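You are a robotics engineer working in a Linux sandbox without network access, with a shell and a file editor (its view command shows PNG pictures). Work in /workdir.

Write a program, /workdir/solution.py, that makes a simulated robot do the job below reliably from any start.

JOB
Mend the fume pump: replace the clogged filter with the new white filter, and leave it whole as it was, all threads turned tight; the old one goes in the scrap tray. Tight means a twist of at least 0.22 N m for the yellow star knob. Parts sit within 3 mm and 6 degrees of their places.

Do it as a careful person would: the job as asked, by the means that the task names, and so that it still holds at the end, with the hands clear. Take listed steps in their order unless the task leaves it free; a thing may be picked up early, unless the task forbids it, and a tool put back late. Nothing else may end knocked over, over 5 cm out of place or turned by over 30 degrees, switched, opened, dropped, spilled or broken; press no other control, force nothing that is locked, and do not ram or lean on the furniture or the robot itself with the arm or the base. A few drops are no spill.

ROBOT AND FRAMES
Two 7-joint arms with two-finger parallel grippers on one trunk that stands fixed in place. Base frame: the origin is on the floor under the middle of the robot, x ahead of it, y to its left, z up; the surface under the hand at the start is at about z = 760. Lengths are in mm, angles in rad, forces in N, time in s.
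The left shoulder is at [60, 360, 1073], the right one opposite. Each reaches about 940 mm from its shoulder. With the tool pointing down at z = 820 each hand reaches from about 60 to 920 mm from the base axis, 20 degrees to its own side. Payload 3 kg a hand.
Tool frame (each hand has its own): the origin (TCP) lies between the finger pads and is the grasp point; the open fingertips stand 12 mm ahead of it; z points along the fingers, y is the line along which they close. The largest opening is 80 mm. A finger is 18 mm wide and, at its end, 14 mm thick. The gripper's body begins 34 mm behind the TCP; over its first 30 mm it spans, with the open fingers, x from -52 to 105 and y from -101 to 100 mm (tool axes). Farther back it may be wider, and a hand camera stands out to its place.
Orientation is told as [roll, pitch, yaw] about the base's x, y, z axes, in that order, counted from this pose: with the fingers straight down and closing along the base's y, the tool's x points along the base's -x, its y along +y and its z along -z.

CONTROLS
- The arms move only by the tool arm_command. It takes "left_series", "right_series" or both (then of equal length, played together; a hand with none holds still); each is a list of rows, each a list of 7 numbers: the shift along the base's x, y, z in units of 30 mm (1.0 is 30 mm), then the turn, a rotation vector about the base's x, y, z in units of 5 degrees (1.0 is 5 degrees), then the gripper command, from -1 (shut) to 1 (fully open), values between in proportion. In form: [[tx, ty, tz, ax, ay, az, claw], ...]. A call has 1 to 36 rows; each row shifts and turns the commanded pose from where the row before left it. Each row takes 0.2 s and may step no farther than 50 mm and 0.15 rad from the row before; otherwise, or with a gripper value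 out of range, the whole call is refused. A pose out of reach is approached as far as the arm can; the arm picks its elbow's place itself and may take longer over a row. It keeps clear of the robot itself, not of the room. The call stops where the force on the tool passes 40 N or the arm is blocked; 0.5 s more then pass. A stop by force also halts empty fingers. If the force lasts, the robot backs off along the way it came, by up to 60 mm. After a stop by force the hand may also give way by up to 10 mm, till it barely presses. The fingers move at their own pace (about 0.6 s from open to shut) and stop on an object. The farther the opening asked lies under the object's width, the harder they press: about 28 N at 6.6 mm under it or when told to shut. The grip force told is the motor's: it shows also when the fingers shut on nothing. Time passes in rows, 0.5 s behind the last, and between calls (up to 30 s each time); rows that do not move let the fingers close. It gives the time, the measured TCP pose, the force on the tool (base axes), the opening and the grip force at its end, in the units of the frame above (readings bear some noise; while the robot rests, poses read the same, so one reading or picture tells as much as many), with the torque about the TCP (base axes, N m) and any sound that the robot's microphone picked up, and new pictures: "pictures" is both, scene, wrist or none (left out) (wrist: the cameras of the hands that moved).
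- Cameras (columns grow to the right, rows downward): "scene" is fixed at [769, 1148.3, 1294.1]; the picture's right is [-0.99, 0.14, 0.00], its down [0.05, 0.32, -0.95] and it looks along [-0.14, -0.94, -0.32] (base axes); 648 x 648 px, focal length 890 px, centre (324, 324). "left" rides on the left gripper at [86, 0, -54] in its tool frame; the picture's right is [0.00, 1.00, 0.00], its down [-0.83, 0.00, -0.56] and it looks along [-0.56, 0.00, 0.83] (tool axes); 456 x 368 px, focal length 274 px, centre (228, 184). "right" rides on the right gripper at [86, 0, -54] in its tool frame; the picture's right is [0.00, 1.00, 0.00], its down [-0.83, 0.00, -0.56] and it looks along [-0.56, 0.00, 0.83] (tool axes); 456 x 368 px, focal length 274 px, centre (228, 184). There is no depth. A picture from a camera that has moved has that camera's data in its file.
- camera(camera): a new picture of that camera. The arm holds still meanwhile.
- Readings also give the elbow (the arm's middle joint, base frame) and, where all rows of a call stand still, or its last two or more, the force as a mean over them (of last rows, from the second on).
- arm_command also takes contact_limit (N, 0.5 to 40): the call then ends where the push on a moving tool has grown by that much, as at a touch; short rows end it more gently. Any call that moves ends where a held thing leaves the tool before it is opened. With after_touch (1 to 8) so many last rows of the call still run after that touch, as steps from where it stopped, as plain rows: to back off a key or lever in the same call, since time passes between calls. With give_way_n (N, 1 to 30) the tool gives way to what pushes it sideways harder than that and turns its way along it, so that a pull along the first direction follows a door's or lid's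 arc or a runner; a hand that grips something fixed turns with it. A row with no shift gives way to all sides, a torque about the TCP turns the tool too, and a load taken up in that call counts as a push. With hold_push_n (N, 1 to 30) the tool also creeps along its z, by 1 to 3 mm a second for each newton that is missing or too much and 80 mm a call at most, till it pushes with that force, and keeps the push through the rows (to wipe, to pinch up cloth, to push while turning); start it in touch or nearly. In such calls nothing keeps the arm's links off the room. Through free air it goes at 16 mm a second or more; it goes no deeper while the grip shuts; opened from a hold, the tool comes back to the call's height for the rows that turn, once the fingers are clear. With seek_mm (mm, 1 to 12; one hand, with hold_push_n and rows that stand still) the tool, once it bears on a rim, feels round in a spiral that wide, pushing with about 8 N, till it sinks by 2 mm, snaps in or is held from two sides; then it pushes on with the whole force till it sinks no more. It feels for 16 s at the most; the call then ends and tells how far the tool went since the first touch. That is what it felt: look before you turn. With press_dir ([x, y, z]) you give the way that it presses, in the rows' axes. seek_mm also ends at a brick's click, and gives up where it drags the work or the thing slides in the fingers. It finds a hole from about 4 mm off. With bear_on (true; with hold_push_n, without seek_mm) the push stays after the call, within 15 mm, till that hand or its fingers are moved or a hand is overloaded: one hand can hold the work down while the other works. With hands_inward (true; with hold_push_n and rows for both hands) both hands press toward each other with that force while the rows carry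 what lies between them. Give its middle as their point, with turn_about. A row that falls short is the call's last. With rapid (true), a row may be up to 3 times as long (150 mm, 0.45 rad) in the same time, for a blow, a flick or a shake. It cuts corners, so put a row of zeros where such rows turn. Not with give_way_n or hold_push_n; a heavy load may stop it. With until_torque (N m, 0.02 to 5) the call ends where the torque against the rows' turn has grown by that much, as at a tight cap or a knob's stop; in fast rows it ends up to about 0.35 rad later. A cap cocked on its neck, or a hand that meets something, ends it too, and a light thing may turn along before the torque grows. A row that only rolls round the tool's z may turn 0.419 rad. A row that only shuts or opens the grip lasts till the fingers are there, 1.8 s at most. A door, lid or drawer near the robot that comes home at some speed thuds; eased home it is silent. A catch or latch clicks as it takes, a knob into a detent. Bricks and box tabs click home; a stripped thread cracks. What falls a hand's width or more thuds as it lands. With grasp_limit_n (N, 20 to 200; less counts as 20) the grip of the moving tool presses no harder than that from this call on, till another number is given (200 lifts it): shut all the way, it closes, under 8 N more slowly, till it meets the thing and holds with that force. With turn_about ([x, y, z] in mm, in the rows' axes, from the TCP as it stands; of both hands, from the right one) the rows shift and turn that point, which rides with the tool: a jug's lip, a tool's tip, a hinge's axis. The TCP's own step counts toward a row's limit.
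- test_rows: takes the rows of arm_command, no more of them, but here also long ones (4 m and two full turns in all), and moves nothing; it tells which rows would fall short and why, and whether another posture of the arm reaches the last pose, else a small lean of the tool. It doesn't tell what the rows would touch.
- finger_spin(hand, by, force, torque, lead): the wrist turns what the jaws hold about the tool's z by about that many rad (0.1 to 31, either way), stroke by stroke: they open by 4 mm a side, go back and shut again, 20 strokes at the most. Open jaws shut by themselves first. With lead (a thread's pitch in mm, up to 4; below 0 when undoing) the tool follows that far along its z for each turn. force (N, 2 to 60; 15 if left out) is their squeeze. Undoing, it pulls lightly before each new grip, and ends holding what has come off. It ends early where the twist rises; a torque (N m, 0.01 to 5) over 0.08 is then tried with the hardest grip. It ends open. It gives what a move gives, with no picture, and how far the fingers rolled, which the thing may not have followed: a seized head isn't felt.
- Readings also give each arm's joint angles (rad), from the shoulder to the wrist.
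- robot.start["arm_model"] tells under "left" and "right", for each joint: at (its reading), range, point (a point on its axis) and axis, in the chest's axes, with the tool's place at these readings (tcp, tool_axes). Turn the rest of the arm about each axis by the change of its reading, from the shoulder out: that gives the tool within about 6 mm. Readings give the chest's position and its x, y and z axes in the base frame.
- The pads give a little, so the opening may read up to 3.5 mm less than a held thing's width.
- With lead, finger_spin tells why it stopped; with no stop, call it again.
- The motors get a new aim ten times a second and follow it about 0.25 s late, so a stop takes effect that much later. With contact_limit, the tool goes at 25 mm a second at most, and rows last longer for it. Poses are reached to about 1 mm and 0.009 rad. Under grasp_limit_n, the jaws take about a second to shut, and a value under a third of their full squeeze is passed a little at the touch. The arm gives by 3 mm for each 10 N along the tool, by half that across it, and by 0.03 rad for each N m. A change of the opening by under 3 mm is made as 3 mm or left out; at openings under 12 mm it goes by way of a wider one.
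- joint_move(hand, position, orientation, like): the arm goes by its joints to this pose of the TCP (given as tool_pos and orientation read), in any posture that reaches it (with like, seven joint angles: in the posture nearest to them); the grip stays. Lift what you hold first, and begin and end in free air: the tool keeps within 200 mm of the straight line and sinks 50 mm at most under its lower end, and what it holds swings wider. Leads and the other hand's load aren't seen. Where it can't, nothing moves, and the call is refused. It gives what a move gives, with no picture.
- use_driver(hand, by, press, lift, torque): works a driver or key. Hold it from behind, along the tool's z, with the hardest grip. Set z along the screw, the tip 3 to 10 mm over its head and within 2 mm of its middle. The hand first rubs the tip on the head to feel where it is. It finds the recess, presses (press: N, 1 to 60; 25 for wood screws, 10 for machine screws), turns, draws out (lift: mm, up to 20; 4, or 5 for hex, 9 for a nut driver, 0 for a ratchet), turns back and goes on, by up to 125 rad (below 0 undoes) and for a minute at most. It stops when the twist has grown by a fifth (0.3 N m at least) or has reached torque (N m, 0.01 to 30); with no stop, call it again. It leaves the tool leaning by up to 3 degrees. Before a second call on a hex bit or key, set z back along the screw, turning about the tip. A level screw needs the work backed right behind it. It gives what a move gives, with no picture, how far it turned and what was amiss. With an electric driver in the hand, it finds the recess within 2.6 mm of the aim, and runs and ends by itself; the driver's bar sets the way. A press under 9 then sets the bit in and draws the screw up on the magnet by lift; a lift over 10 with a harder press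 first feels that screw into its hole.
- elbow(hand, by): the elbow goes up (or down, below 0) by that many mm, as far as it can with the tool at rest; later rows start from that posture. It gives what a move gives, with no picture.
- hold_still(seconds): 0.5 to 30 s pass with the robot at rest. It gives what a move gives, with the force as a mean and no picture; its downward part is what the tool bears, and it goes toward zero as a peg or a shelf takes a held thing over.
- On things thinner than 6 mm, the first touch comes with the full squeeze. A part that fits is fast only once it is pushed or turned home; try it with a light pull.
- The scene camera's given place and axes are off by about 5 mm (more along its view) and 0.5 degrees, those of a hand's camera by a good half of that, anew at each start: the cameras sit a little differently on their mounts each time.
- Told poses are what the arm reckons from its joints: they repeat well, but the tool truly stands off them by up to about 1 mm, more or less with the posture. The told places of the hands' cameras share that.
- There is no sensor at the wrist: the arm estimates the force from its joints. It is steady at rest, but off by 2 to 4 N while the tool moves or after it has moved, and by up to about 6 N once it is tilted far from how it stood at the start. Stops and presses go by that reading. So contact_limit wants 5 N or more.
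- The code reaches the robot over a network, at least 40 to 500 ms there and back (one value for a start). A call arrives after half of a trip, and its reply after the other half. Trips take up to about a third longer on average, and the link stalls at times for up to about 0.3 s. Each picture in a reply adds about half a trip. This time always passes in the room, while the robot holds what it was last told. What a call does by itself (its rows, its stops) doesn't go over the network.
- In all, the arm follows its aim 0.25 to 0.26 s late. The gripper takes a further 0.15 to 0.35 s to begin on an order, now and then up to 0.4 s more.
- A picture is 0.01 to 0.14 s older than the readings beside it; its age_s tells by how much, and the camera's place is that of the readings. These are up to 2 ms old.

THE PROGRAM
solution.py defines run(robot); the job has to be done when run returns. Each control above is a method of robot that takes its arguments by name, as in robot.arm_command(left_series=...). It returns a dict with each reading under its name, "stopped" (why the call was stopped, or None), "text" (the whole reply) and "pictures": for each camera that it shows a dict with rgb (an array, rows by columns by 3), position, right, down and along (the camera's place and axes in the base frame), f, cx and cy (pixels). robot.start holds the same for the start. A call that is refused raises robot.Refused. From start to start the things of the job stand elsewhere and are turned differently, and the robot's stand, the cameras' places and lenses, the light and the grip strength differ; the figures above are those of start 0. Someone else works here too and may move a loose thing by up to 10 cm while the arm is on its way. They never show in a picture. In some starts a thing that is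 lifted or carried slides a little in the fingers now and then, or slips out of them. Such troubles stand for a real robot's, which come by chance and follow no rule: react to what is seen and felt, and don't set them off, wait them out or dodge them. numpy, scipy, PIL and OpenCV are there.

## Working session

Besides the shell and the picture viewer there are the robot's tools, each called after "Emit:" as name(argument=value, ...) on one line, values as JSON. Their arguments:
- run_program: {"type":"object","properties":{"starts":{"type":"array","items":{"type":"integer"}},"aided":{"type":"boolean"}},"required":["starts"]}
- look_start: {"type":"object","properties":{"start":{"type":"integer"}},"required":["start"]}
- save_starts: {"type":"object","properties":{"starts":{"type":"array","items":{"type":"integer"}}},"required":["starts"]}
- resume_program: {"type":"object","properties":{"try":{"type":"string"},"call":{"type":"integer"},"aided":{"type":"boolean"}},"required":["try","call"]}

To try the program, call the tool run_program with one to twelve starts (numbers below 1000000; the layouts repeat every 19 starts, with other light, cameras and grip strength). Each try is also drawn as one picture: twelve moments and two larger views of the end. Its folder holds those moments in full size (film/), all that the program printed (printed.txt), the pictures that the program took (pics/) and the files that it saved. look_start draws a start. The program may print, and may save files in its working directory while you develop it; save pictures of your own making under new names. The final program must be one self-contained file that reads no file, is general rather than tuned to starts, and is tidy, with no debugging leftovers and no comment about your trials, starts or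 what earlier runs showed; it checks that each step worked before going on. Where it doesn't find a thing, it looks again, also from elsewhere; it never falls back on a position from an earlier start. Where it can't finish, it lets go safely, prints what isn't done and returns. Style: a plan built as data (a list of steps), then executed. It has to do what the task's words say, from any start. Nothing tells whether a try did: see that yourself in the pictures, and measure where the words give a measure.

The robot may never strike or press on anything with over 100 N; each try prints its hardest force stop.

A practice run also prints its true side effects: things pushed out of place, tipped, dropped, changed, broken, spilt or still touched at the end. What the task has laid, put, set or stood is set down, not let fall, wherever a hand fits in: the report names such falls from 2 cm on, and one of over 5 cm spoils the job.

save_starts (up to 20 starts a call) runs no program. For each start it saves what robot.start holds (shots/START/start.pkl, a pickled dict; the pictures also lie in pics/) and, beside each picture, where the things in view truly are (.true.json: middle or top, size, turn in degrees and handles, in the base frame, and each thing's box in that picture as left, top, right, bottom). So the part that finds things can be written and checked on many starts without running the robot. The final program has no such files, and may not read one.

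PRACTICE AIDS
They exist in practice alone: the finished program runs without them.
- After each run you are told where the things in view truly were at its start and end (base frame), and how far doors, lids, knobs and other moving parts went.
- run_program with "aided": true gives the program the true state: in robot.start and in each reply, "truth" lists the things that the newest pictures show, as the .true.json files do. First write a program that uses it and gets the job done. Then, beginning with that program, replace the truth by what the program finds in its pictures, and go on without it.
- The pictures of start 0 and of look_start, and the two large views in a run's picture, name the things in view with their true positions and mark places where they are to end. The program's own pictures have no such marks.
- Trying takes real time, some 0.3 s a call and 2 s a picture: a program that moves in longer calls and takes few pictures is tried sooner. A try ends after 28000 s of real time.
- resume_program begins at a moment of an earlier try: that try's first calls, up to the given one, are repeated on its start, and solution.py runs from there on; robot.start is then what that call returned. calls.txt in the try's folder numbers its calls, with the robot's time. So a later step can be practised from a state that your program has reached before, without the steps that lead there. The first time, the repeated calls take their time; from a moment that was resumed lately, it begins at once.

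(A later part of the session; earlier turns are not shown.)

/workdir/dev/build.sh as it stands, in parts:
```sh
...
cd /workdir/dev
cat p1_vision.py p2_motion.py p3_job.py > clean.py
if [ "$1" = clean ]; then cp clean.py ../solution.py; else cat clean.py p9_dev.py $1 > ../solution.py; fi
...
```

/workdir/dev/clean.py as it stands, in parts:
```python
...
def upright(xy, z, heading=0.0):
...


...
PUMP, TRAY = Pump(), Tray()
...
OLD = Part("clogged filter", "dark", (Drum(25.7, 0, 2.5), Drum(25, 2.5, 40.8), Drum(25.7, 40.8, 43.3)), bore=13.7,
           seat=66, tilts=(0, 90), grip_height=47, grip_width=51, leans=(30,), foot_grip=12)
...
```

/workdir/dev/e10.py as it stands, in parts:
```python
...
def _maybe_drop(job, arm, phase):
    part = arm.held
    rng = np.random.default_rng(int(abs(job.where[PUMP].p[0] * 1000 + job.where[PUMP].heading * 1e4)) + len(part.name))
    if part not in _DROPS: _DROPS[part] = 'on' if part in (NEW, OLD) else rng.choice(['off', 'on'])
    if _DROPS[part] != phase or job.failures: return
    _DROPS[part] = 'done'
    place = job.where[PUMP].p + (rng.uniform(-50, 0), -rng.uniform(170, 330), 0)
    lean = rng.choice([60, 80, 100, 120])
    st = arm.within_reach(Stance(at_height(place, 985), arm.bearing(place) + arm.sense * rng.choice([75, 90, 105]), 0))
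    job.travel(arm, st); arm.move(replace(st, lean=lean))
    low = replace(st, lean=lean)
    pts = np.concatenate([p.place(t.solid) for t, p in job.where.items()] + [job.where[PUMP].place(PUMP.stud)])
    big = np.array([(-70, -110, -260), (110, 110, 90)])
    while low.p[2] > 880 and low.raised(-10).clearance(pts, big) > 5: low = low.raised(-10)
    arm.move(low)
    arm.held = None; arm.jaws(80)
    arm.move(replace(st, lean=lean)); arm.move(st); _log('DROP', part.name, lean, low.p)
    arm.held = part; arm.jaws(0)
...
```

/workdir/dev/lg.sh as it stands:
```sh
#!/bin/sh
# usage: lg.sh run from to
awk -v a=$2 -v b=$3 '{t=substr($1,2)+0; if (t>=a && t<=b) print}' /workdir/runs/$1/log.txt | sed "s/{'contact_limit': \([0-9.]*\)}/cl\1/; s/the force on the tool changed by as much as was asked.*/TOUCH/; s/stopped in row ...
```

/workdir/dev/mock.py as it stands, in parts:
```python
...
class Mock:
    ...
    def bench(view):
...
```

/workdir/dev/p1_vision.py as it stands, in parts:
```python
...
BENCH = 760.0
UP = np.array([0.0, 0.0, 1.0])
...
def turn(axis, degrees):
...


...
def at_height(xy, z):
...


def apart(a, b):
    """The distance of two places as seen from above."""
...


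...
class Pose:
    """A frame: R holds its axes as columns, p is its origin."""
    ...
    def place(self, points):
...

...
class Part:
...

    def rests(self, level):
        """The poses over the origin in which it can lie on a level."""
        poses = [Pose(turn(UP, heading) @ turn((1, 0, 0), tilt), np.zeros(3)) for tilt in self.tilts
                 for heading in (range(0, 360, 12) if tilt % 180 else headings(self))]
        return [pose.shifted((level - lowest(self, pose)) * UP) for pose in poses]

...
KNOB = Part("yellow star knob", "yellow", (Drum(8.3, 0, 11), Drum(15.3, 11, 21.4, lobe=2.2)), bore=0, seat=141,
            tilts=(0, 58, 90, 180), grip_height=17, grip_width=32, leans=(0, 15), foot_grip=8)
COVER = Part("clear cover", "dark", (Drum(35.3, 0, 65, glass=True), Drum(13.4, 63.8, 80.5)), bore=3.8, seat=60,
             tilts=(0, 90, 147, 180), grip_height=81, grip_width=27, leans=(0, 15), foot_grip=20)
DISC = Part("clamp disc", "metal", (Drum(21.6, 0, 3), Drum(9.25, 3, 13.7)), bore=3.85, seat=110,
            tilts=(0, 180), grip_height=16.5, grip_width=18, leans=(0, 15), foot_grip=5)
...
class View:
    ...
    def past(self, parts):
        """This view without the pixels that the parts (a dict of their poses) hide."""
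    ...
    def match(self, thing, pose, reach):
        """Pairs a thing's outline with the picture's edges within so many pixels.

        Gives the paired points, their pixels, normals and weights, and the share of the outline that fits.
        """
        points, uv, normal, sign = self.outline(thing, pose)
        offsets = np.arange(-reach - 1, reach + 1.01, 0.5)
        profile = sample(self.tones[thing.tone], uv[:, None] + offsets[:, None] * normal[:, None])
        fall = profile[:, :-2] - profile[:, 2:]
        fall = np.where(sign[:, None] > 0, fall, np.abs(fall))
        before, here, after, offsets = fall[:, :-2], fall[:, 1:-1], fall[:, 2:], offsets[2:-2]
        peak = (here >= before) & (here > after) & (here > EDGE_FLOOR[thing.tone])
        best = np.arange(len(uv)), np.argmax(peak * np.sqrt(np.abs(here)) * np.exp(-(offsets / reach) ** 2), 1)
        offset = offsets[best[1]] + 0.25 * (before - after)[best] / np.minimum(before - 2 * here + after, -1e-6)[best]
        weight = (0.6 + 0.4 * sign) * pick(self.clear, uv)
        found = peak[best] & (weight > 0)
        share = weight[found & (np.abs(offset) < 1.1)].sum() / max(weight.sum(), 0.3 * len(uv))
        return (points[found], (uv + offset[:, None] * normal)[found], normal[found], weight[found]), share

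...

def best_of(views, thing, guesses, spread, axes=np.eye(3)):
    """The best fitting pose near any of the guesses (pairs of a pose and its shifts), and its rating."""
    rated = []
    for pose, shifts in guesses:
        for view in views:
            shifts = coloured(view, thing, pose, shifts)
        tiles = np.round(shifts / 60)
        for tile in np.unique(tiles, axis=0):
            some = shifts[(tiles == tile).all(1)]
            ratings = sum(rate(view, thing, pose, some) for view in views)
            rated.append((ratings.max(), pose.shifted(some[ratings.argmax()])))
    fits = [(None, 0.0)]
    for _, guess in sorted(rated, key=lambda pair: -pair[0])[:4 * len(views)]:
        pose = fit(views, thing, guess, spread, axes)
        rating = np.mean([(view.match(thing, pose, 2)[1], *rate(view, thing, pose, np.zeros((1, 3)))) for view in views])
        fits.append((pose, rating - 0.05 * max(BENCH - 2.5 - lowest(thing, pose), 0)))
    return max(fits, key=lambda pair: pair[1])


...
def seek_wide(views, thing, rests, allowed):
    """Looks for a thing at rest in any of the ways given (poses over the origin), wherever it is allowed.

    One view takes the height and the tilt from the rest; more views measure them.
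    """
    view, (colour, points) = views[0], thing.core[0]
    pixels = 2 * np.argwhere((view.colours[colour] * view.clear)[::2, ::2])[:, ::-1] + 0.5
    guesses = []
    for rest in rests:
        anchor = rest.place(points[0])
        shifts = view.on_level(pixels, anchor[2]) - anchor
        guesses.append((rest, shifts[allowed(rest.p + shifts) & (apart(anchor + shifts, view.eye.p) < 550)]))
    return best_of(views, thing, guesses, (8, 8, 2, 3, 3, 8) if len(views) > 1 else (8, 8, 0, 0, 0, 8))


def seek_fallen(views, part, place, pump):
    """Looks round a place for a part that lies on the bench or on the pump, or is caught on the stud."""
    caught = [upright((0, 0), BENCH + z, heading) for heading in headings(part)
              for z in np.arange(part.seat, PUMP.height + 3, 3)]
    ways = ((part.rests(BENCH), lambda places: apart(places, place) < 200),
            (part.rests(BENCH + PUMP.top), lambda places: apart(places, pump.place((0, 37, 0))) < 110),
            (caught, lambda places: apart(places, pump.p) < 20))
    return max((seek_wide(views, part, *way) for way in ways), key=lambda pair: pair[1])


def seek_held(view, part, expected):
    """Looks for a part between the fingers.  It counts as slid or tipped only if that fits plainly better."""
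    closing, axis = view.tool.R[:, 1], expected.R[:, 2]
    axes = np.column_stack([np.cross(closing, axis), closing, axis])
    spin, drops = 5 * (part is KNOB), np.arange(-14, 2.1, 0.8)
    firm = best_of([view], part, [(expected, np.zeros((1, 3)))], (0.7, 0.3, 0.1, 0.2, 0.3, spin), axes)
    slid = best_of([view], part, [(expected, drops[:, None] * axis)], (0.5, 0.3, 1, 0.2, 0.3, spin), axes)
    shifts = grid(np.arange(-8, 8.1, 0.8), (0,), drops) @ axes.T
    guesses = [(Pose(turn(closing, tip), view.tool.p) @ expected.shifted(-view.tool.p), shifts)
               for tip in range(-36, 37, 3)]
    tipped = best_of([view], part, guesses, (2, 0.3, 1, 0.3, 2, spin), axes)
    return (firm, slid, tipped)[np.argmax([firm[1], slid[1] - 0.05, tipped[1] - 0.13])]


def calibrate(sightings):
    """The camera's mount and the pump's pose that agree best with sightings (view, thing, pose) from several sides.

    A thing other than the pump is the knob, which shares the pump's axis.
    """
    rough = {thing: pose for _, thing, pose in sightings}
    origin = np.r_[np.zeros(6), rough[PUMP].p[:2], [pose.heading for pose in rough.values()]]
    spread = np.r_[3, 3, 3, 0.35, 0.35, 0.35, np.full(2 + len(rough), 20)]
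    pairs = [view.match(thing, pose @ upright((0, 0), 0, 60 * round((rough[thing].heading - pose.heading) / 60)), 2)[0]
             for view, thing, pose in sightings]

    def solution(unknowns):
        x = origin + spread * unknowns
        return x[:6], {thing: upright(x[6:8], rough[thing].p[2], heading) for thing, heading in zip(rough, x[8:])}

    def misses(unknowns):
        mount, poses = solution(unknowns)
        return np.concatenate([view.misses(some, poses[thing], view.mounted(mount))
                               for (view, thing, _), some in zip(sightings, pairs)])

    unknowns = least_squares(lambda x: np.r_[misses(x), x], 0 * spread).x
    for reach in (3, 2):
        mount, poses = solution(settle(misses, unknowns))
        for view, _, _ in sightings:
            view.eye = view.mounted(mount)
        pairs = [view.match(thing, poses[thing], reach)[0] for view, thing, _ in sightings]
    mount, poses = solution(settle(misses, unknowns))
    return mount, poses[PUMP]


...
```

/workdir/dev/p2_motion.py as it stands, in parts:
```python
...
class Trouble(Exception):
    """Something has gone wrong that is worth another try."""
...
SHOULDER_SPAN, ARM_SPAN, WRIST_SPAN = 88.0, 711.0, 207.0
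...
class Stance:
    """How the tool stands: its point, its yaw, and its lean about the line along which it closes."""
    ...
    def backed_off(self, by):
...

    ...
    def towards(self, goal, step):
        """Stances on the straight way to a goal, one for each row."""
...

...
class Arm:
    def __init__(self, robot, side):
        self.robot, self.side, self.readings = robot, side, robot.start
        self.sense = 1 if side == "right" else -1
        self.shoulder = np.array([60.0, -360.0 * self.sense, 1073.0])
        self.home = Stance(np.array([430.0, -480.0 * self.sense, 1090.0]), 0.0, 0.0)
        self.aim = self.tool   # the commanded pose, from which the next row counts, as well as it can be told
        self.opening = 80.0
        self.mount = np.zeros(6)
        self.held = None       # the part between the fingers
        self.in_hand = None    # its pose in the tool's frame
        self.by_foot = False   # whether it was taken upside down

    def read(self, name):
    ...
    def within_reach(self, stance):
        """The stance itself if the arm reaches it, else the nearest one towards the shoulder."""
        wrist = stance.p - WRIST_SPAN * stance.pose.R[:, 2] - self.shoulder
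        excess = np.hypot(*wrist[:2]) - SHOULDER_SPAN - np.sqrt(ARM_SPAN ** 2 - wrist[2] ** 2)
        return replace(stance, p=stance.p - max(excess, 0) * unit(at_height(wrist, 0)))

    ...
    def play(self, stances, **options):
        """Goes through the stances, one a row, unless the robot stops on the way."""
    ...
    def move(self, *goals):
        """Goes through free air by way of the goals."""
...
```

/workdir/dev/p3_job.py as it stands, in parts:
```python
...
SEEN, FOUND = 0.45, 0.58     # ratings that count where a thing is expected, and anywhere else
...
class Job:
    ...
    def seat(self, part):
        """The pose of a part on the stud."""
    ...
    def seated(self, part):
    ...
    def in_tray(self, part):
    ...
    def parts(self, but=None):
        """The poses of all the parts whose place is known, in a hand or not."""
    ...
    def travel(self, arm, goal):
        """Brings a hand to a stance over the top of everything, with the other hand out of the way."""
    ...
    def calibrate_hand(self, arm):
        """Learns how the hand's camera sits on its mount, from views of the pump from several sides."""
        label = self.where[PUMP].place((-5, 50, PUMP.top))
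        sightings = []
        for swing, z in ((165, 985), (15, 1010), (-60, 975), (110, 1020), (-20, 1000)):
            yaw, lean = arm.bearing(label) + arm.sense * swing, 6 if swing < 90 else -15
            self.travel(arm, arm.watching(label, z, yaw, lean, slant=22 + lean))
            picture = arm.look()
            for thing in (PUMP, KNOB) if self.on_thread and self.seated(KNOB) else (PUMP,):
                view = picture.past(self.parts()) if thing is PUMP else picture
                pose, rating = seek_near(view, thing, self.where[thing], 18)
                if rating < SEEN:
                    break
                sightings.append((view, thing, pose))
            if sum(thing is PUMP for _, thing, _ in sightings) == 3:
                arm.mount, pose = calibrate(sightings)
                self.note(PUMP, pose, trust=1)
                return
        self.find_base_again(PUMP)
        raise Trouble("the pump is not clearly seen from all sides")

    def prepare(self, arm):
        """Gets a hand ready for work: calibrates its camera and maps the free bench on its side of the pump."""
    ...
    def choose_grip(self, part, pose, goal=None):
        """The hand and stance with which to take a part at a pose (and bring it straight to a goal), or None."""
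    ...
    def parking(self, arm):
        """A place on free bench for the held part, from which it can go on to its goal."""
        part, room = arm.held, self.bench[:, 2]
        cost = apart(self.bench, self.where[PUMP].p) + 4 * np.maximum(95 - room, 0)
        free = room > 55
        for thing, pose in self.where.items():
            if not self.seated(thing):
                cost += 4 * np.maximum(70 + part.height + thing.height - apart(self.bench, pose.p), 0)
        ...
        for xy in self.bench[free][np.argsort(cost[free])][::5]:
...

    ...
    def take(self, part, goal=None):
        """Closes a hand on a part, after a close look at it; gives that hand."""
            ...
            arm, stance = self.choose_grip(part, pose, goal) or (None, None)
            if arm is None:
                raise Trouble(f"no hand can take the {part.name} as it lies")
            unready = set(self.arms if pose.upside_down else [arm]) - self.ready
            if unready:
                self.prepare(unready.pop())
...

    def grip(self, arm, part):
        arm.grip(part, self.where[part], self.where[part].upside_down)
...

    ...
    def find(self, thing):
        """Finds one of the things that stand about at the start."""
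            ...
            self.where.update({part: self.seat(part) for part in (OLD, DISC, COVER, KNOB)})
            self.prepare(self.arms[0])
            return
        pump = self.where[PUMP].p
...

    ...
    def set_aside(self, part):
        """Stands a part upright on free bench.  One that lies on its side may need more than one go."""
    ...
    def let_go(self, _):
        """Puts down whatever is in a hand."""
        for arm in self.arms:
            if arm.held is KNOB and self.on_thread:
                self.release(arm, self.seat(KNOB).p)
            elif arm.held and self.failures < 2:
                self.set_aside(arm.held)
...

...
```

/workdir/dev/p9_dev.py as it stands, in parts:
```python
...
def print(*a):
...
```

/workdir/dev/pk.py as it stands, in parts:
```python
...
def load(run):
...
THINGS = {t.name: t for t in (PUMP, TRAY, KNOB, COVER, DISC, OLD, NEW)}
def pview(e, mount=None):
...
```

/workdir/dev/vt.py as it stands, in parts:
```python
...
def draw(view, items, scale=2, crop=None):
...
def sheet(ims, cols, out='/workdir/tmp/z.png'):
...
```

```bash
cd /workdir/dev; ./lg.sh 016_start3 199 240 150 | grep -v " pic "; echo ...; ./lg.sh 016_start3 455 560 165 | grep -v " pic " | grep -v "^stopped"
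```

```text
[203.4 #80] r 10 [528.0,-163.1,821.0] [ 0. -0.1 73.1] F [-1.0,0.2,1.1] T 0.0 gap 58.3 e[ 0. -0.8 -0.5] 
[204.4 #81] seek_near knob [ 526.6 -167.7 772.9] head 164 tilt 58.8 r=0.84 (0.2s) TRUE [527.0,-168.0,773.0] yaw -155.0 tilt 58
[205.9 #82] r 1 [528.2,-162.1,806.1] [ 0. -0.1 73.1] F [-0.6,0.4,1.1] T 0.05 gap 58.3 e[ 0. 0.5 -0.4] 
[208.3 #83] r 8 cl8 [528.0,-162.0,777.0] [-0.1 -0.2 73.1] F [-0.3,0.0,0.1] T -0.01 gap 58.3 
[210.6 #84] r 1 [528.1,-162.2,777.1] [-0.1 0.1 73.4] F [-0.8,0.6,-0.1] T 0.04 gap 35.1 e[ 0. -0. 0.4] 
[210.6 #84] PARK right [ 559.7 -221.5 760. ]
[214.7 #85] r 15 [560.0,-218.6,825.9] [ -0.1 -22.4 85.5] F [1.3,1.1,-1.5] T -0.01 gap 35.1 e[ 0.1 -0.6 -0.7] 
[215.8 #86] seek_held knob [ 559.6 -221.8 819.7] head 175 tilt 36.3 r=0.76 (0.6s) TRUE [560.0,-222.0,820.0] yaw -130.0 tilt 36
[218.4 #87] r 1 [559.8,-219.2,816.3] [ -0.1 -22.4 85.4] F [0.4,-0.8,-1.3] T -0.04 gap 35.1 e[-0.1 -0.7 1.3] 
[221.5 #88] r 11 cl7.0 [560.4,-218.7,779.6] [ 0. -22.4 85.5] F [-1.1,0.9,0.7] T 0.06 gap 35.1 row11 TOUCH
[223.7 #89] r 1 [559.6,-218.4,778.5] [ -0.1 -22.4 85.5] F [-0.6,1.1,0.2] T 0.0 gap 48.3 e[-0.5 0.4 -1.1] 
[225.0 #90] r 2 [559.5,-218.3,823.9] [ -0.1 -22.4 85.4] F [-1.1,0.0,0.0] T 0.01 gap 48.3 e[-0.4 0.3 -0.1] 
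[229.8 #91] r 20 [499.7,-206.6,1029.7] [ 0.2 -0.5 -20.2] F [-1.7,-1.1,0.9] T 0.07 gap 48.3 e[-0. -0.4 -0.3] 
[234.8 #93] r 14 [548.9,-289.8,1030.0] [ 0.1 0. 80. ] F [-0.9,0.8,-0.6] T -0.02 gap 48.3 e[0.6 1.2 0. ] 
[235.8 #94] seek_fallen knob [ 560.6 -215.3 770.7] head 173 tilt 59.6 r=0.83 (2.1s) TRUE [561.0,-215.0,773.0] yaw -145.0 tilt 58
...
[458.9 #175] l 15 [585.5,20.1,919.6] [ 0.2 -29.7 -33.1] F [-0.1,-2.1,0.6] T 0.04 gap 77.3 e[ 0.3 -0.5 1.6] 
[459.9 #176] seek_near fume pump [584.9 21.4 835.5] head 1 tilt 0.0 r=0.40 (0.1s) TRUE [585.0,57.0,836.0] yaw -90.0 tilt 0
[459.9 #176] seek_near clogged filter [582.1 23.3 847.6] head -12 tilt 0.0 r=0.37 (0.1s) TRUE [585.0,20.0,848.0] yaw -90.0 tilt 0
[464.2 #177] l 15 [429.9,479.1,1089.7] [-0.1 -0.1 0. ] F [0.5,-1.3,-0.8] T 0.1 gap 77.3 e[-0.1 -0.9 -0.3] 
[467.5 #178] r 12 [515.7,-28.9,1089.7] [ 0. 0.2 36.1] F [0.0,1.3,0.1] T 0.01 gap 33.6 e[-0.7 0.4 -0.3] 
[468.6 #179] seek_wide fume pump [584.1 19.9 835.5] head 0 tilt 0.0 r=0.74 (0.3s) TRUE [585.0,57.0,836.0] yaw -90.0 tilt 0
[471.0 #180] r 5 [521.2,19.1,1029.9] [-0.5 -0.2 0.5] F [0.4,0.3,1.9] T -0.04 gap 33.6 e[ 0.3 -0.1 -0.1] 
[475.9 #182] r 14 [596.5,-42.6,1030.2] [ 0.3 0.2 101.1] F [-0.8,0.8,0.7] T -0.06 gap 33.6 e[-0.3 -0.2 0.2] 
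[477.0 #183] seek_fallen clogged filter [584.5 20.1 846.7] head 1 tilt 0.2 r=0.60 (20.0s) TRUE [585.0,20.0,848.0] yaw -90.0 tilt 0
[501.0 #184] r 14 [429.8,-479.9,1090.7] [ 0. -0.3 0.1] F [0.4,1.2,0.4] T 0.02 gap 33.6 e[-0.2 0.1 0.7] 
[504.8 #185] l 15 [585.0,20.3,916.9] [ -0.2 -30. -32.7] F [1.5,-0.7,0.5] T 0.11 gap 77.3 e[ 0.4 0.1 -0.1] 
[505.9 #186] seek_near fume pump [585.1 21.3 835.5] head 1 tilt 0.0 r=0.38 (0.1s) TRUE [585.0,57.0,836.0] yaw -90.0 tilt 0
[505.9 #186] seek_near clogged filter [584.3 21.6 846.7] head -8 tilt 0.0 r=0.58 (0.1s) TRUE [585.0,20.0,848.0] yaw -90.0 tilt 0
[507.5 #187] l 1 [584.7,21.9,902.2] [ -0.1 -30. -32.7] F [1.5,0.4,0.1] T 0.01 gap 77.3 e[0.4 0.3 0.2] 
[509.9 #188] l 8 cl8 [585.4,21.9,872.2] [ -0.2 -30. -32.7] F [-0.2,0.3,1.3] T 0.16 gap 77.3 
[511.9 #189] l 1 [585.3,21.6,871.4] [ -0.2 -30. -32.7] F [-0.1,0.4,0.6] T 0.26 gap 51.1 e[ 0.3 -0.2 -0.7] 
[516.5 #190] l 19 cl10 [584.8,21.6,965.2] [ -0.1 -30. -32.8] F [1.4,-0.4,-0.9] T -0.02 gap 51.1 
[522.5 #191] l 18 [554.5,-248.3,983.5] [ 0.2 -1. -138.2] F [0.5,-1.9,-0.2] T 0.02 gap 51.1 e[ 1.9 8. -1.5] 
[522.5 #191] PRINT Trouble with the step 'put the clogged filter in the scrap tray': the left hand did not get through.
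[522.5 #191] STEP put the clogged filter in the scrap tray
[522.5 #191] PARK left [ 519.7 -406.5 760. ]
[530.7 #192] l 19 [519.6,-405.5,854.1] [ -0.3 -30. -59.1] F [1.0,0.9,-1.4] T -0.05 gap 51.1 e[-0.5 1.7 0.7] 
[531.8 #193] seek_held clogged filter [ 520.3 -405.7 828.9] head -35 tilt 0.2 r=0.63 (1.0s) TRUE [519.0,-407.0,830.0] yaw -116.0 tilt 0
[534.3 #194] l 1 [518.3,-404.5,841.2] [ 0.2 -29.7 -58.9] F [0.1,-0.7,-0.7] T 0.1 gap 51.1 e[-0.3 1.8 -0.2] 
[535.5 #195] l 11 cl7.0 [517.0,-405.1,838.0] [ 0.2 -29.7 -58.9] F [0.4,-1.5,-0.2] T 0.01 gap 51.1 
[537.4 #196] l 10 cl7.0 [515.4,-403.8,823.7] [ 0.3 -29.8 -59. ] F [-0.8,-0.4,0.1] T 0.23 gap 51.1 
[539.3 #197] l 7 cl7.0 [514.4,-401.5,808.4] [ -0.6 -29.7 -58.6] F [0.7,-0.8,-0.1] T 0.15 gap 51.1 
[539.3 #197] PRINT Trouble with the step 'put the clogged filter in the scrap tray': the clogged filter does not come to rest where it should.
[539.3 #197] STEP put the clogged filter in the scrap tray
[539.3 #197] PARK left [ 519.7 -406.5 760. ]
[542.6 #198] l 2 [518.7,-405.9,854.0] [ 0.4 -29.9 -69.3] F [1.8,2.7,-0.5] T -0.07 gap 51.1 e[0. 0.3 0.6] 
[543.7 #199] seek_held clogged filter [ 520.4 -407.4 827.5] head -45 tilt 3.1 r=0.78 (0.9s) TRUE [518.0,-407.0,831.0] yaw -126.0 tilt 0
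[543.7 #199] PRINT Trouble with the step 'put the clogged filter in the scrap tray': the clogged filter cannot be brought to its place as it is held.
[543.7 #199] STEP put the clogged filter in the scrap tray
[543.7 #199] PARK left [ 499.7 -356.5 760. ]
[551.4 #200] l 17 [519.7,-406.2,898.5] [ 0.5 -30.5 -69.2] F [-0.8,0.0,-0.6] T 0.21 gap 51.1 e[ 19. -53. 43.3] row3 the arm was blocked (arm near the other arm); the 
[551.4 #200] PRINT Trouble with the step 'put the clogged filter in the scrap tray': the left hand did not get through.
[551.4 #200] STEP put the clogged filter in the scrap tray
[551.4 #200] PARK left [ 499.7 -356.5 760. ]
```

```bash
cd /workdir/dev; cat > sh.py <<'E'
from pk import *
import sys
ims=[]
for a in sys.argv[2:]:
    run,t=a.split(':'); P=load(run); v=pview(P[int(t)])
    ims.append(draw(v,list(v.parts.items()) if sys.argv[1]=='d' else [],scale=1))
sheet(ims,3)
E
grep -h " pic " ../runs/016_start3/log.txt | awk '{t=substr($1,2)+0; if (t>455 && t<680) print $1,$4,$5}' | tr '\n' ';'; grep -h " pic " ../runs/016_start0/log.txt | tail -1;  grep -h " pic " ../runs/016_start14/log.txt | tail -1; grep -B3 "did not get" ../runs/016_start10/log.txt | cut -c1-200
```

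```text
[459.9 32 left;[468.6 33 right;[472.1 34 right;[477.0 35 right;[505.9 36 left;[531.8 37 left;[543.7 38 left;[562.9 39 left;[572.5 40 left;[578.4 41 left;[591.9 42 left;[596.8 43 left;[606.5 44 left;[615.1 45 right;[646.0 46 right;[651.0 47 right;[675.0 48 right;[679.9 49 right;[172.5 #75]   pic 9 right [702.3, -285.5, 1030.0] gap 79.6
[170.9 #75]   pic 9 right [636.8, -293.2, 1030.4] gap 80.0
[184.6 #75]    r 20 {'contact_limit': 10} [784.7, -79.9, 999.0] [ 0.   0.2 20.9] F [0.7, -0.8, 0.0] T -0.24 gap 27.0   
[188.6 #76]    r 16  [778.3, -353.2, 985.0] [  0.1  -0.3 105.4] F [0.3, -1.0, -0.7] T -0.13 gap 27.0 e[-0.3 -0.2  0. ]  
[191.7 #77]    r 16  [776.6, -353.5, 983.4] [ -0.4 -79.  105.9] F [2.0, -2.2, -1.7] T 0.36 gap 27.0 e[ 9.4 -2.9 -1.6]  
[191.7 #77] PRINT Trouble with the step 'set the cover aside': the right hand did not get through.
```

```bash
cd /workdir/dev; python3 sh.py d 016_start3:32 016_start3:47 016_start3:49 016_start0:9 016_start14:9 016_start3:37; ./lg.sh 016_start3 300 400 150 | grep -v " pic " | grep -v "^stopped" | cut -c1-140 | sed -n '8,60p'; ./lg.sh 016_start3 552 700 150 | grep -i "F \[.*\(stopped\|row\)\|fallen" | cut -c1-150; grep "did not get" -B1 ../runs/016_start3/log.txt | tail -2 | cut -c1-250
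```

```text
[312.4 #125] r 19 [485.1,-216.0,1029.2] [ 0. -0.1 -21. ] F [-0.8,-0.7,-0.1] T -0.01 gap 80.0 e[ 1.4 0.5 -0.8] 
[317.3 #127] r 14 [531.2,-301.8,1028.5] [ 0.1 -0.1 79.1] F [-1.0,-0.7,-0.1] T 0.02 gap 80.0 e[ 0. 0.1 -1.5] 
[318.4 #128] seek_fallen clear cover [ 475.7 -238.5 800.4] head 135 tilt 148.0 r=0.73 (22.3s) TRUE [477.0,-239.0,802.0] yaw 10.0 tilt 148
[344.0 #129] r 11 [429.4,-480.4,1090.8] [0.1 0. 0. ] F [-0.3,0.3,-0.5] T -0.04 gap 80.0 e[-0.6 -0.4 0.8] 
[350.1 #130] l 26 [541.8,79.2,986.5] [ 0. 15.2 165.6] F [-0.8,-1.2,0.8] T 0.05 gap 80.0 e[-0.1 -0.2 1.5] 
[351.2 #131] seek_near fume pump [583.9 21.5 835.5] head 0 tilt 0.0 r=0.55 (0.1s) TRUE [585.0,57.0,836.0] yaw -90.0 tilt 0
[356.5 #132] l 21 [554.9,94.2,1009.1] [ 0.1 -6.2 -44.2] F [0.3,-1.0,-0.7] T 0.01 gap 80.0 e[ 0.8 -0.6 -0.9] 
[357.6 #133] seek_near fume pump [586. 19.7 835.5] head 0 tilt 0.0 r=0.56 (0.1s) TRUE [585.0,57.0,836.0] yaw -90.0 tilt 0
[361.1 #134] l 11 [564.8,61.3,974.3] [ 0. -5.9 31. ] F [-0.4,-1.0,-0.3] T 0.21 gap 80.0 e[-0.2 0.3 -0.7] 
[362.1 #135] seek_near fume pump [586.5 20.7 835.5] head 0 tilt 0.0 r=0.55 (0.1s) TRUE [585.0,57.0,836.0] yaw -90.0 tilt 0
[362.1 #135] CAL [1.24,-1.45,2.23,0.12,-0.17,-0.2] [585.4 21.1 760. ] 0.4 ['f','f','f'] TRUE [585.0,20.0,877.0] yaw -90.0 tilt 0
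[364.8 #136] l 7 [502.7,243.5,1090.4] [ -0.1 -0.3 -15.1] F [1.2,-1.7,-2.5] T 0.06 gap 80.0 e[-0.6 0.7 0.4] 
[368.3 #138] l 7 [429.6,480.3,1090.3] [-0.3 0. -0.3] F [1.9,0.1,0.5] T -0.03 gap 80.0 e[-0.4 0.3 0.3] 
[371.2 #139] r 10 [463.6,-251.1,874.3] [ 0. -14.8 47.7] F [-0.1,0.7,1.6] T -0.01 gap 80.0 e[-0.6 0. 0.7] 
[372.3 #140] seek_near clear cover [ 476.1 -239.2 801.2] head 137 tilt 148.0 r=0.82 (0.1s) TRUE [477.0,-239.0,802.0] yaw 10.0 tilt 148
[373.6 #141] r 1 [465.1,-251.8,858.3] [ 0. -14.8 49.1] F [-0.5,0.9,0.9] T -0.05 gap 80.0 e[ 0.2 0.3 -0.3] 
[376.1 #142] r 8 cl8 [465.5,-251.6,829.5] [ -0.1 -14.8 49.1] F [-0.9,1.3,0.8] T -0.05 gap 80.0 
[378.2 #143] r 1 [465.3,-251.6,828.7] [ -0.1 -14.7 49.1] F [-1.0,1.0,0.7] T -0.02 gap 70.9 e[ 0. 0.2 -0.3] 
[381.4 #144] r 12 [524.9,-129.4,1049.9] [ 0. -0.2 89.7] F [-0.9,-0.1,-0.5] T 0.01 gap 70.9 e[-0.5 -0.5 -0.1] 
[384.7 #145] r 12 [525.0,-129.7,1050.2] [-113.3 -89.5 -156.6] F [0.1,-0.2,-0.3] T 0.08 gap 70.9 e[-0.4 -0.8 0.2] 
[391.3 #146] l 29 [524.8,-30.9,1071.8] [160.6 -90. 109.3] F [1.6,2.1,1.2] T -0.08 gap 53.0 e[ 0.1 -0.8 0.4] 
[393.8 #147] l 8 cl8 [525.5,-59.4,1071.0] [-18.3 -90. -71.6] F [0.8,4.0,-0.2] T 0.13 gap 53.0 
[395.4 #148] l 1 [525.0,-59.6,1071.1] [ -5.8 -90. -83.9] F [1.2,4.8,-0.8] T 0.13 gap 27.2 e[-0.1 0.2 -0.1] 
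[396.6 #149] r 1 [524.9,-129.1,1049.6] [-101.6 -89.6 -168.2] F [1.2,-0.4,1.2] T 0.23 gap 80.0 e[-0.3 0.2 -0.5] 
[397.9 #150] r 2 [525.0,-188.2,1050.0] [172. -89.9 -82.2] F [0.8,0.2,0.6] T 0.22 gap 80.0 e[-0.4 0.7 0. ] 
[568.6 #204] l 11 cl7.0 [500.5,-353.9,806.0] [ -0.1 -32.7 -118.7] F [-1.0,0.0,-0.8] T 0.12 gap 51.1 row11 TOUCH
[602.8 #218] l 13 cl7.0 [607.4,266.8,810.6] [ 0. -30.6 -9.4] F [0.1,0.3,1.2] T 0.05 gap 50.9 row13 TOUCH
[651.0 #240] seek_fallen white filter [ 568.7 -165.2 783. ] head -6 tilt 5.5 r=0.53 (18.6s) TRUE [564.0,-154.0,794.0] yaw -175.0 tilt 50
[679.9 #244] seek_fallen white filter [ 565.2 -160.8 788.9] head 157 tilt 89.8 r=0.48 (7.7s) TRUE [564.0,-154.0,794.0] yaw -175.0 tilt 50
[697.0 #248] seek_fallen white filter [ 564.3 -150.4 786. ] head -144 tilt 89.2 r=0.52 (16.3s) TRUE [564.0,-154.0,794.0] yaw -175.0 tilt 50
stopped in row 6 (right hand): the force on the tool passed its limit at 54 N (the readings are from after the stop); the commanded pose is now the measured one
[1538.5 #377] PRINT Trouble with the step 'fit the new filter': the right hand did not get through.
```

View /workdir/tmp/z.png

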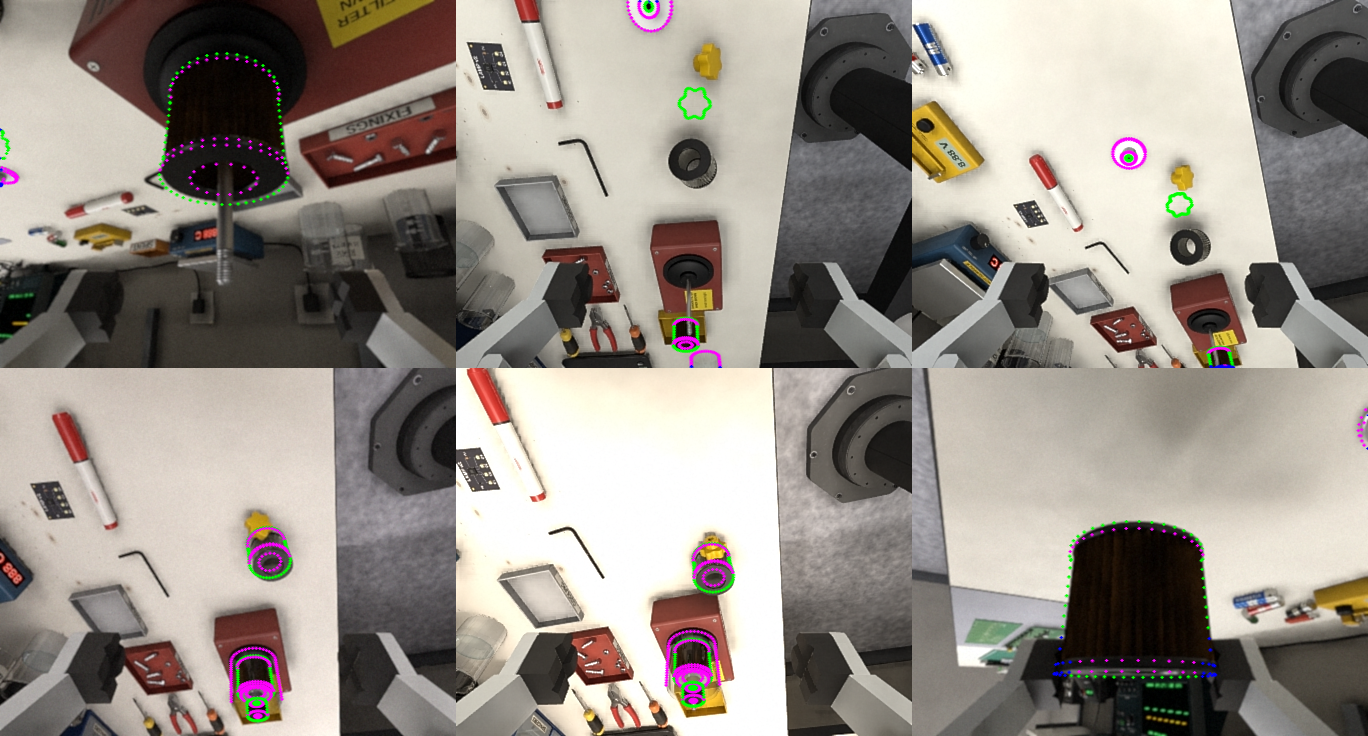

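```bash
cd /workdir/dev; ./lg.sh 016_start3 1480 1545 150 | grep -v "^stopped" | tail -9; python3 - <<'E'
import json,glob,numpy as np
seen={}
for i in range(19):
    T={}
    for c in ['scene','left','right']:
        for t in json.load(open(f'/workdir/shots/{i}/pics/000_{c}.true.json'))['things']:
            if 'centre' in t: T[(t['name'],tuple(np.round(np.array(t['centre'])/20)))]=t
    s=[t for t in T.values() if t['name']=='yellow star knob'][0]['centre']
    for t in T.values():
        r=np.array(t['centre'])-(s[0],s[1],0)
        if t['foot_top_z'][1]>800 and t['name'] not in ('white filter',): seen.setdefault((t['name'],tuple(np.round(r/30))),(r.round(),t['size'],t['foot_top_z']))
for k,v in sorted(seen.items(),key=lambda kv:kv[1][0][1]): print(k[0],*v)
E
```

```text
[1516.4 #373] r 14 [690.6,-235.2,1029.3] [ 0.1 0.1 81.5] F [-1.4,1.0,0.2] T -0.06 gap 80.0 e[-1. 0.1 -0.7] stops so far: 1
[1517.4 #374] pic 111 right [690.5,-235.0,1029.2] gap 80.0
[1517.4 #374] seek_fallen white filter [ 891.5 -197.5 785.5] head 176 tilt 93.5 r=0.46 (13.7s) TRUE [564.0,-154.0,794.0] yaw -175.0 tilt 50
[1535.2 #375] r 15 [821.1,-195.1,1028.5] [ 0.1 -0.9 -24.2] F [-12.3,-5.6,-2.8] T 0.72 gap 80.0 e[-0.9 -1.1 -1.5] stops so far: 1
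[1536.2 #376] pic 112 right [822.4,-195.4,1028.1] gap 80.0
[1538.5 #377] r 14 [826.0,-222.9,1027.2] [-0.6 -3.6 6.1] F [-12.7,0.8,-0.3] T -0.22 gap 80.0 e[-10.1 61.3 -2.8] row6 the force on the tool passed its 
[1538.5 #377] PRINT Trouble with the step 'fit the new filter': the right hand did not get through.
[1541.7 #378] r 12 [430.2,-479.7,1089.1] [0.2 0.9 0.7] F [0.8,0.3,-0.4] T -0.07 gap 80.0 e[ 0.2 0.3 -0.9] stops so far: 2,the hardest at 54 N
[1541.7 #378] PRINT Not done: fit the new filter; put the clamp disc back; put the cover back; screw the knob on tight.Traceback (most recent call last):
  File "<stdin>", line 11, in <module>
KeyError: 'foot_top_z'
```

View /workdir/runs/016_start3/film/11_1543s.png

```text
The path /workdir/runs/016_start3/film/11_1543s.png does not exist. Please provide a valid path.
```

```bash
cd /workdir/dev; python3 - <<'E'
import json,glob,numpy as np
seen={}
for i in range(19):
    T=[]
    for c in ['scene','left','right']:
        T+=[t for t in json.load(open(f'/workdir/shots/{i}/pics/000_{c}.true.json'))['things'] if 'centre' in t and 'foot_top_z' in t]
    s=[t for t in T if t['name']=='yellow star knob'][0]['centre']
    for t in T:
        r=np.array(t['centre'])-(s[0],s[1],0)
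        if t['foot_top_z'][1]>800 and t['name'] not in ('white filter',): seen.setdefault((t['name'],tuple(np.round(r/30))),(r.round(),t['size'],t['foot_top_z']))
for k,v in sorted(seen.items(),key=lambda kv:kv[1][0][1]): print(k[0],*v)
E
cp $(ls ../runs/016_start3/film/11_*) ../tmp/z.png
```

```text
clamp disc [  0.   0. 877.] [44.0, 44.0, 14.0] [870.0, 884.0]
clear cover [  0.   0. 861.] [72.0, 72.0, 81.0] [820.0, 901.0]
yellow star knob [  0.   0. 912.] [36.0, 32.0, 22.0] [901.0, 923.0]
clogged filter [  0.   0. 848.] [52.0, 52.0, 44.0] [826.0, 870.0]
fume pump [  0.  37. 836.] [184.0, 104.0, 151.0] [760.0, 911.0]
sticky notes [ 355.  320. 1125.] [76.0, 76.0, 10.0] [1120.0, 1130.0]
insulating tape [ 355.  460. 1129.] [62.0, 62.0, 19.0] [1120.0, 1139.0]
```

View /workdir/tmp/z.png

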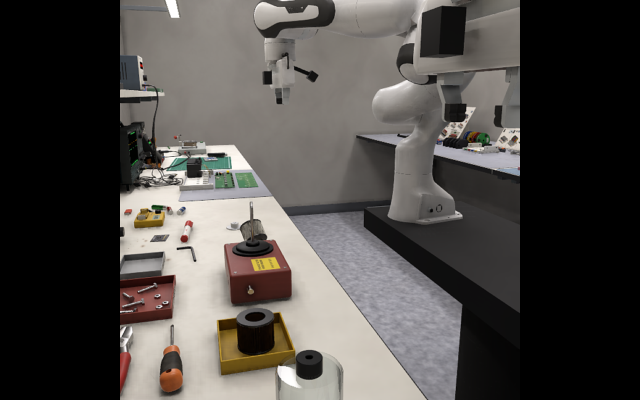

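```bash
cd /workdir/runs; for d in 012* 014*; do awk '/STEP put the clogged/{f=1} f&&/CAL|seek_near (fume|clogged)/{ if ($0 ~ /CAL/) {printf "CAL "; next}; match($0,/r=[0-9.]+/); printf "%s%s ", substr($4,1,1), substr($0,RSTART+2,4)} /STEP fit the new/{if(f){print ""; exit}}' $d/log.txt | sed "s/^/$d /"; done; cd ../dev; python3 - <<'E'
from pk import *
P=load('016_start3'); ims=[]
for k in (32,36):
    v=pview(P[k]); v.rgb=(255*(v.rgb/255.)**0.55).astype(np.uint8)
    pose=upright((585,20),826)
    ims.append(draw(v,[(OLD,pose),(PUMP,upright((585,20),760))],scale=1.5))
sheet(ims,2)
E
```

```text
012_start0 f0.64 f0.66 f0.59 CAL f0.61 c0.66 c0.74 
012_start101 f0.46 f0.61 f0.49 CAL f0.58 c0.60 c0.72 
012_start102 f0.62 f0.67 f0.51 CAL f0.52 c0.64 c0.72 
012_start103 f0.69 f0.76 f0.61 CAL f0.74 c0.69 c0.79 
012_start105 f0.43 f0.55 f0.51 f0.56 CAL f0.61 c0.54 c0.65 
012_start106 f0.57 f0.71 f0.59 CAL f0.68 c0.66 c0.77 
012_start107 f0.70 f0.70 f0.63 CAL f0.59 c0.64 c0.77 
012_start19 f0.58 f0.62 f0.65 CAL f0.49 c0.54 c0.63 
012_start22 f0.74 f0.76 f0.76 CAL f0.50 c0.66 c0.76 
012_start9 f0.68 f0.70 f0.56 CAL f0.60 c0.66 c0.75 
014_start108 f0.69 f0.76 f0.72 CAL f0.61 c0.78 c0.78 
014_start109 f0.60 f0.67 f0.57 CAL f0.72 c0.66 c0.78 
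014_start110 f0.73 f0.69 f0.67 CAL f0.68 c0.61 c0.71 
014_start111 f0.59 f0.55 f0.61 CAL f0.64 c0.58 c0.66 
014_start112 f0.64 f0.75 f0.76 CAL f0.58 c0.57 c0.70 
014_start115 f0.66 f0.74 f0.62 CAL f0.68 c0.65 c0.69 
014_start116 f0.49 f0.52 f0.42 f0.54 CAL f0.62 c0.68 c0.75 
014_start117 f0.77 f0.76 f0.75 CAL f0.15 c0.67 c0.78 
014_start118 f0.40 f0.63 f0.48 f0.52 CAL f0.68 c0.63 c0.78 
014_start124 f0.59 f0.74 f0.60 CAL f0.47 c0.57 c0.62 
```

View /workdir/tmp/z.png

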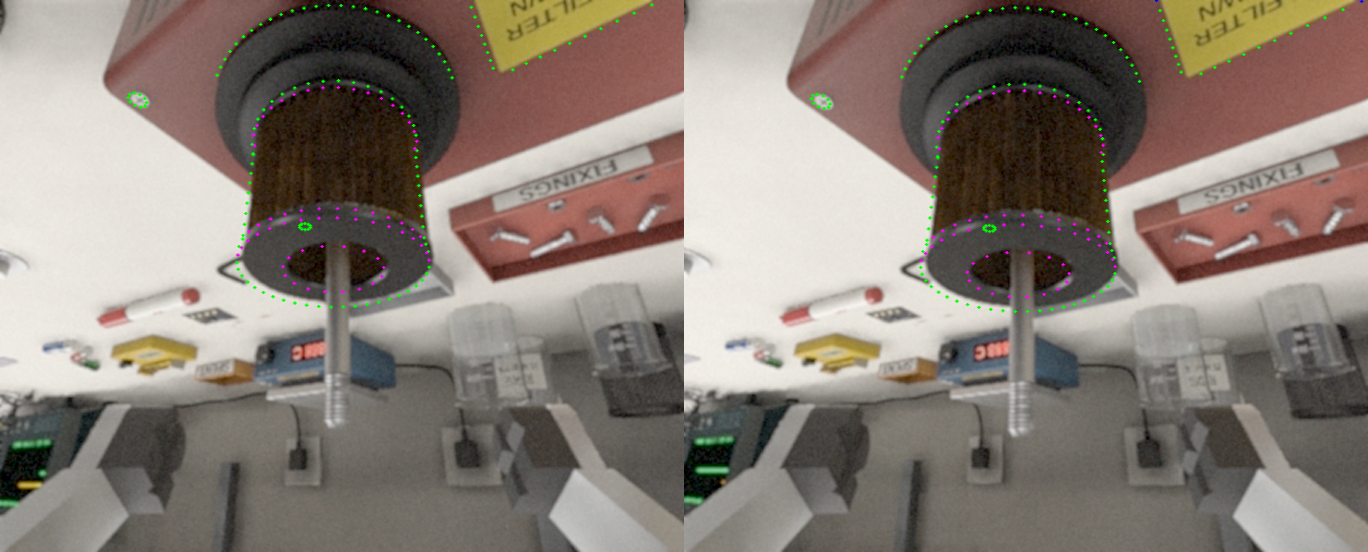

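```bash
cd /workdir/dev; cat > ed.py <<'E'
s=name=None
def edit(f):
    global s, name
    if name: save()
    name=f; s=open(f).read()
def rep(a,b):
    global s
    assert s.count(a)==1,(s.count(a),a)
    s=s.replace(a,b)
def between(a,b,new):
    global s
    i=s.index(a); j=s.index(b,i); s=s[:i]+new+s[j:]
def save(): open(name,'w').write(s)
E
python3 - <<'E'
from ed import *
edit('p1_vision.py')
rep('''    def rests(self, level):
        """The poses over the origin in which it can lie on a level."""
        poses = [Pose(turn(UP, heading) @ turn((1, 0, 0), tilt), np.zeros(3)) for tilt in self.tilts
''','''    def rests(self, level, tilts=None):
        """The poses over the origin in which it can lie on a level."""
        poses = [Pose(turn(UP, heading) @ turn((1, 0, 0), tilt), np.zeros(3)) for tilt in tilts or self.tilts
''')
rep('''    pixels = 2 * np.argwhere((view.colours[colour] * view.clear)[::2, ::2])[:, ::-1] + 0.5
''','''    patches = view.colours[colour].astype(np.uint8)
    if colour == "dark":   # the floor is dark too, but wider than any part
        patches = cv2.morphologyEx(patches, cv2.MORPH_TOPHAT, cv2.getStructuringElement(cv2.MORPH_ELLIPSE, (71, 71)))
    pixels = 2 * np.argwhere((patches * view.clear)[::2, ::2])[:, ::-1] + 0.5
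''')
rep('''    """Looks round a place for a part that lies on the bench or on the pump, or is caught on the stud."""
''','''    """Looks round a place for a part that lies on the bench or on the pump, is caught on the stud or leans."""
''')
rep('''    return max((seek_wide(views, part, *way) for way in ways), key=lambda pair: pair[1])
''','''    pose, rating = best(seek_wide(views, part, *way) for way in ways)
    if not 0.3 < rating < 0.7:
        return pose, rating
    leaning = part.rests(BENCH, range(15, max(part.tilts), 15))
    return best([(pose, rating), seek_wide(views, part, leaning, lambda places: apart(places, pose.p) < part.height + 15)])
''')
rep('''def best_of(views,''','''def best(finds):
    return max(finds, key=lambda find: find[1])


def best_of(views,''')
rep('''    return max(fits, key=lambda pair: pair[1])''','''    return best(fits)''')
rep('''    return (firm, slid, tipped)[''','''    return (firm, slid, tipped)[''')
rep('''        best = np.arange(len(uv)), np.argmax(''','''        edge = np.arange(len(uv)), np.argmax(''')
rep('''        offset = offsets[best[1]] + 0.25 * (before - after)[best] / np.minimum(before - 2 * here + after, -1e-6)[best]''',
'''        offset = offsets[edge[1]] + 0.25 * (before - after)[edge] / np.minimum(before - 2 * here + after, -1e-6)[edge]''')
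rep('peak[best]','peak[edge]')
rep('''    A thing other than the pump is the knob, which shares the pump's axis.''','''    A thing other than the pump is the topmost part on the stud, which shares the pump's axis.''')

edit('p2_motion.py')
rep('''        self.opening = 80.0
''','''        self.opening = 80.0
        self.back = np.inf     # the x beyond which the hand does not go, to keep clear of the back of the bench
''')
rep('''        """The stance itself if the arm reaches it, else the nearest one towards the shoulder."""
        wrist = stance.p - WRIST_SPAN * stance.pose.R[:, 2] - self.shoulder
''','''        """The stance itself if the arm can and may take it, else the nearest one towards the shoulder."""
        beyond = max(stance.p[0], stance.backed_off(WRIST_SPAN).p[0], self.back) - self.back
        stance = replace(stance, p=stance.p - (beyond, 0, 0))
        wrist = stance.backed_off(WRIST_SPAN).p - self.shoulder
''')
rep('self.back = np.inf ','self.back = 900.0  ')

edit('p3_job.py')
rep('''        sightings = []
''','''        stack = [part for part in (KNOB, COVER, DISC, OLD) if self.seated(part)]
        top = [part for part in stack[:1] if np.linalg.norm(self.where[part].p - self.seat(part).p) < 1.5]
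        sightings = []
''')
rep('''            for thing in (PUMP, KNOB) if self.on_thread and self.seated(KNOB) else (PUMP,):''','''            for thing in (PUMP, *top):''')
rep('''                if rating < SEEN:
                    break''','''                if rating < SEEN - 0.06:
                    break''')
rep('''        free = room > 55
''','''        cost += 100 * (arm.sense * (self.bench[:, 1] - self.where[PUMP].p[1]) > 0)
        free = (room > 55) & (arm.sense * self.bench[:, 1] < 250)
''')
rep('''            if arm is None:
                raise Trouble(f"no hand can take the {part.name} as it lies")
''','''            if arm is None:
                self.make_room(part)
                continue
''')
rep('''    def grip(self, arm, part):''','''    def make_room(self, part):
        """Sets aside a loose part that is in the way of a part that no hand can take."""
        for other, pose in sorted(self.parts(but=part).items(), key=lambda item: apart(item[1].p, self.where[part].p)):
            loose = not (self.seated(other) or self.in_tray(other))
            if self.failures and loose and apart(pose.p, self.where[part].p) < 140 and self.choose_grip(other, pose):
                return self.set_aside(other)
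        raise Trouble(f"no hand can take the {part.name} as it lies")

    def grip(self, arm, part):''')
rep('''            self.prepare(self.arms[0])
''','''            for arm in self.arms:
                arm.back = self.where[PUMP].p[0] + 180
            self.prepare(self.arms[0])
''')
edit('e10.py')
rep("arm.sense * rng.choice([75, 90, 105]), 0))","arm.sense * (rng.choice([60, 75, 90]) if part in (KNOB, DISC) else rng.choice([15, 35, 55])), 0))")
rep("-rng.uniform(170, 330)","-rng.uniform(230, 400)")
rep("    job.travel(arm, st); arm.move(replace(st, lean=lean))\n","""    if arm.side == 'left': st = Stance(at_height(job.where[PUMP].p + (-40, 400, 0), 985), -30, 0)
    job.travel(arm, st); arm.play(st.towards(replace(st, lean=lean), 40))
""")
rep("    arm.move(low)\n","    arm.play(arm.stance.towards(low, 30))\n")
rep("    arm.move(replace(st, lean=lean)); arm.move(st);","    arm.play(arm.stance.towards(replace(st, lean=lean), 30)); arm.move(st);")
save()
E
cat > t23.py <<'E'
from pk import *
for run,name,pics in (('016_start3','white filter',(46,47)),('016_start3','white filter',(48,49)),('016_start3','clogged filter',(34,35))):
    P=load(run); part=THINGS[name]; vs=[pview(P[k]) for k in pics]; t=P[pics[1]]['truth'][name]; c=np.array(t['centre'],float)
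    ms=[v.past({k:x for k,x in v.parts.items() if k is not part and x.p[2]<800}) for v in vs]
    t0=time.time(); pose,r=seek_fallen(ms,part,c+(20,30,0),vs[0].where[PUMP])
    print(t['tilt'],round(pose.tilt),(pose.place(part.height/2*UP)-c).round(1),round(r,2),round(time.time()-t0,1))
E
export OMP_NUM_THREADS=1; python3 t23.py; python3 t21.py 1 9 18 16 21 14; ./build.sh; python3 mock.py 0 9 10;  ./build.sh e10.py
```

```text
50 50 [-0.8  0.6 -1.3] 0.85 21.9
50 51 [-0.6  1.6 -2. ] 0.88 13.9
0 72 [158.1  15.9 -59.5] 0.39 25.3
1 015_start0 clear cover 180 -> (180, array([ 0.7,  0.2, -1. ])) r=0.75 false=0.67 5.4s
9 015_start11 clear cover 0 -> (0, array([ 0.6, -0.4, -0.5])) r=0.84 false=0.44 9.2s
14 015_start14 clamp disc 0 -> (1, array([-0.1,  0.9, -0.7])) r=0.67 false=0.50 19.4s
16 015_start14 white filter 90 -> (90, array([-0.2,  0.3, -1.4])) r=0.72 false=0.49 5.1s
18 015_start3 clear cover 0 -> (0, array([-0.1, -0.2, -0.3])) r=0.84 false=0.43 12.4s
21 015_start3 white filter 90 -> (90, array([-1.1,  0.7, -1.9])) r=0.75 false=0.46 7.0s
1483 ../solution.py
The pump is mended.
0 [735.  20.] t=537 calls=250 pics=40 tq=0.52 fir(-54,-176)y18l30 dir(-90,-295)y8l0 cor(-55,-455)y-7l0 knr(10,-295)y7l0
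The pump is mended.
9 [785.  20.] t=783 calls=317 pics=40 tq=0.48 fir(-1,-122)y60l30 dir(50,-240)y-40l15 cor(15,-410)y-2l15 knr(-45,-250)y11l15
The pump is mended.
10 [785. -80.] t=543 calls=255 pics=40 tq=0.40 fir(-93,-177)y9l30 dir(30,-155)y69l0 cor(-50,-420)y-12l0 knr(15,-260)y2l0
1514 ../solution.py
```

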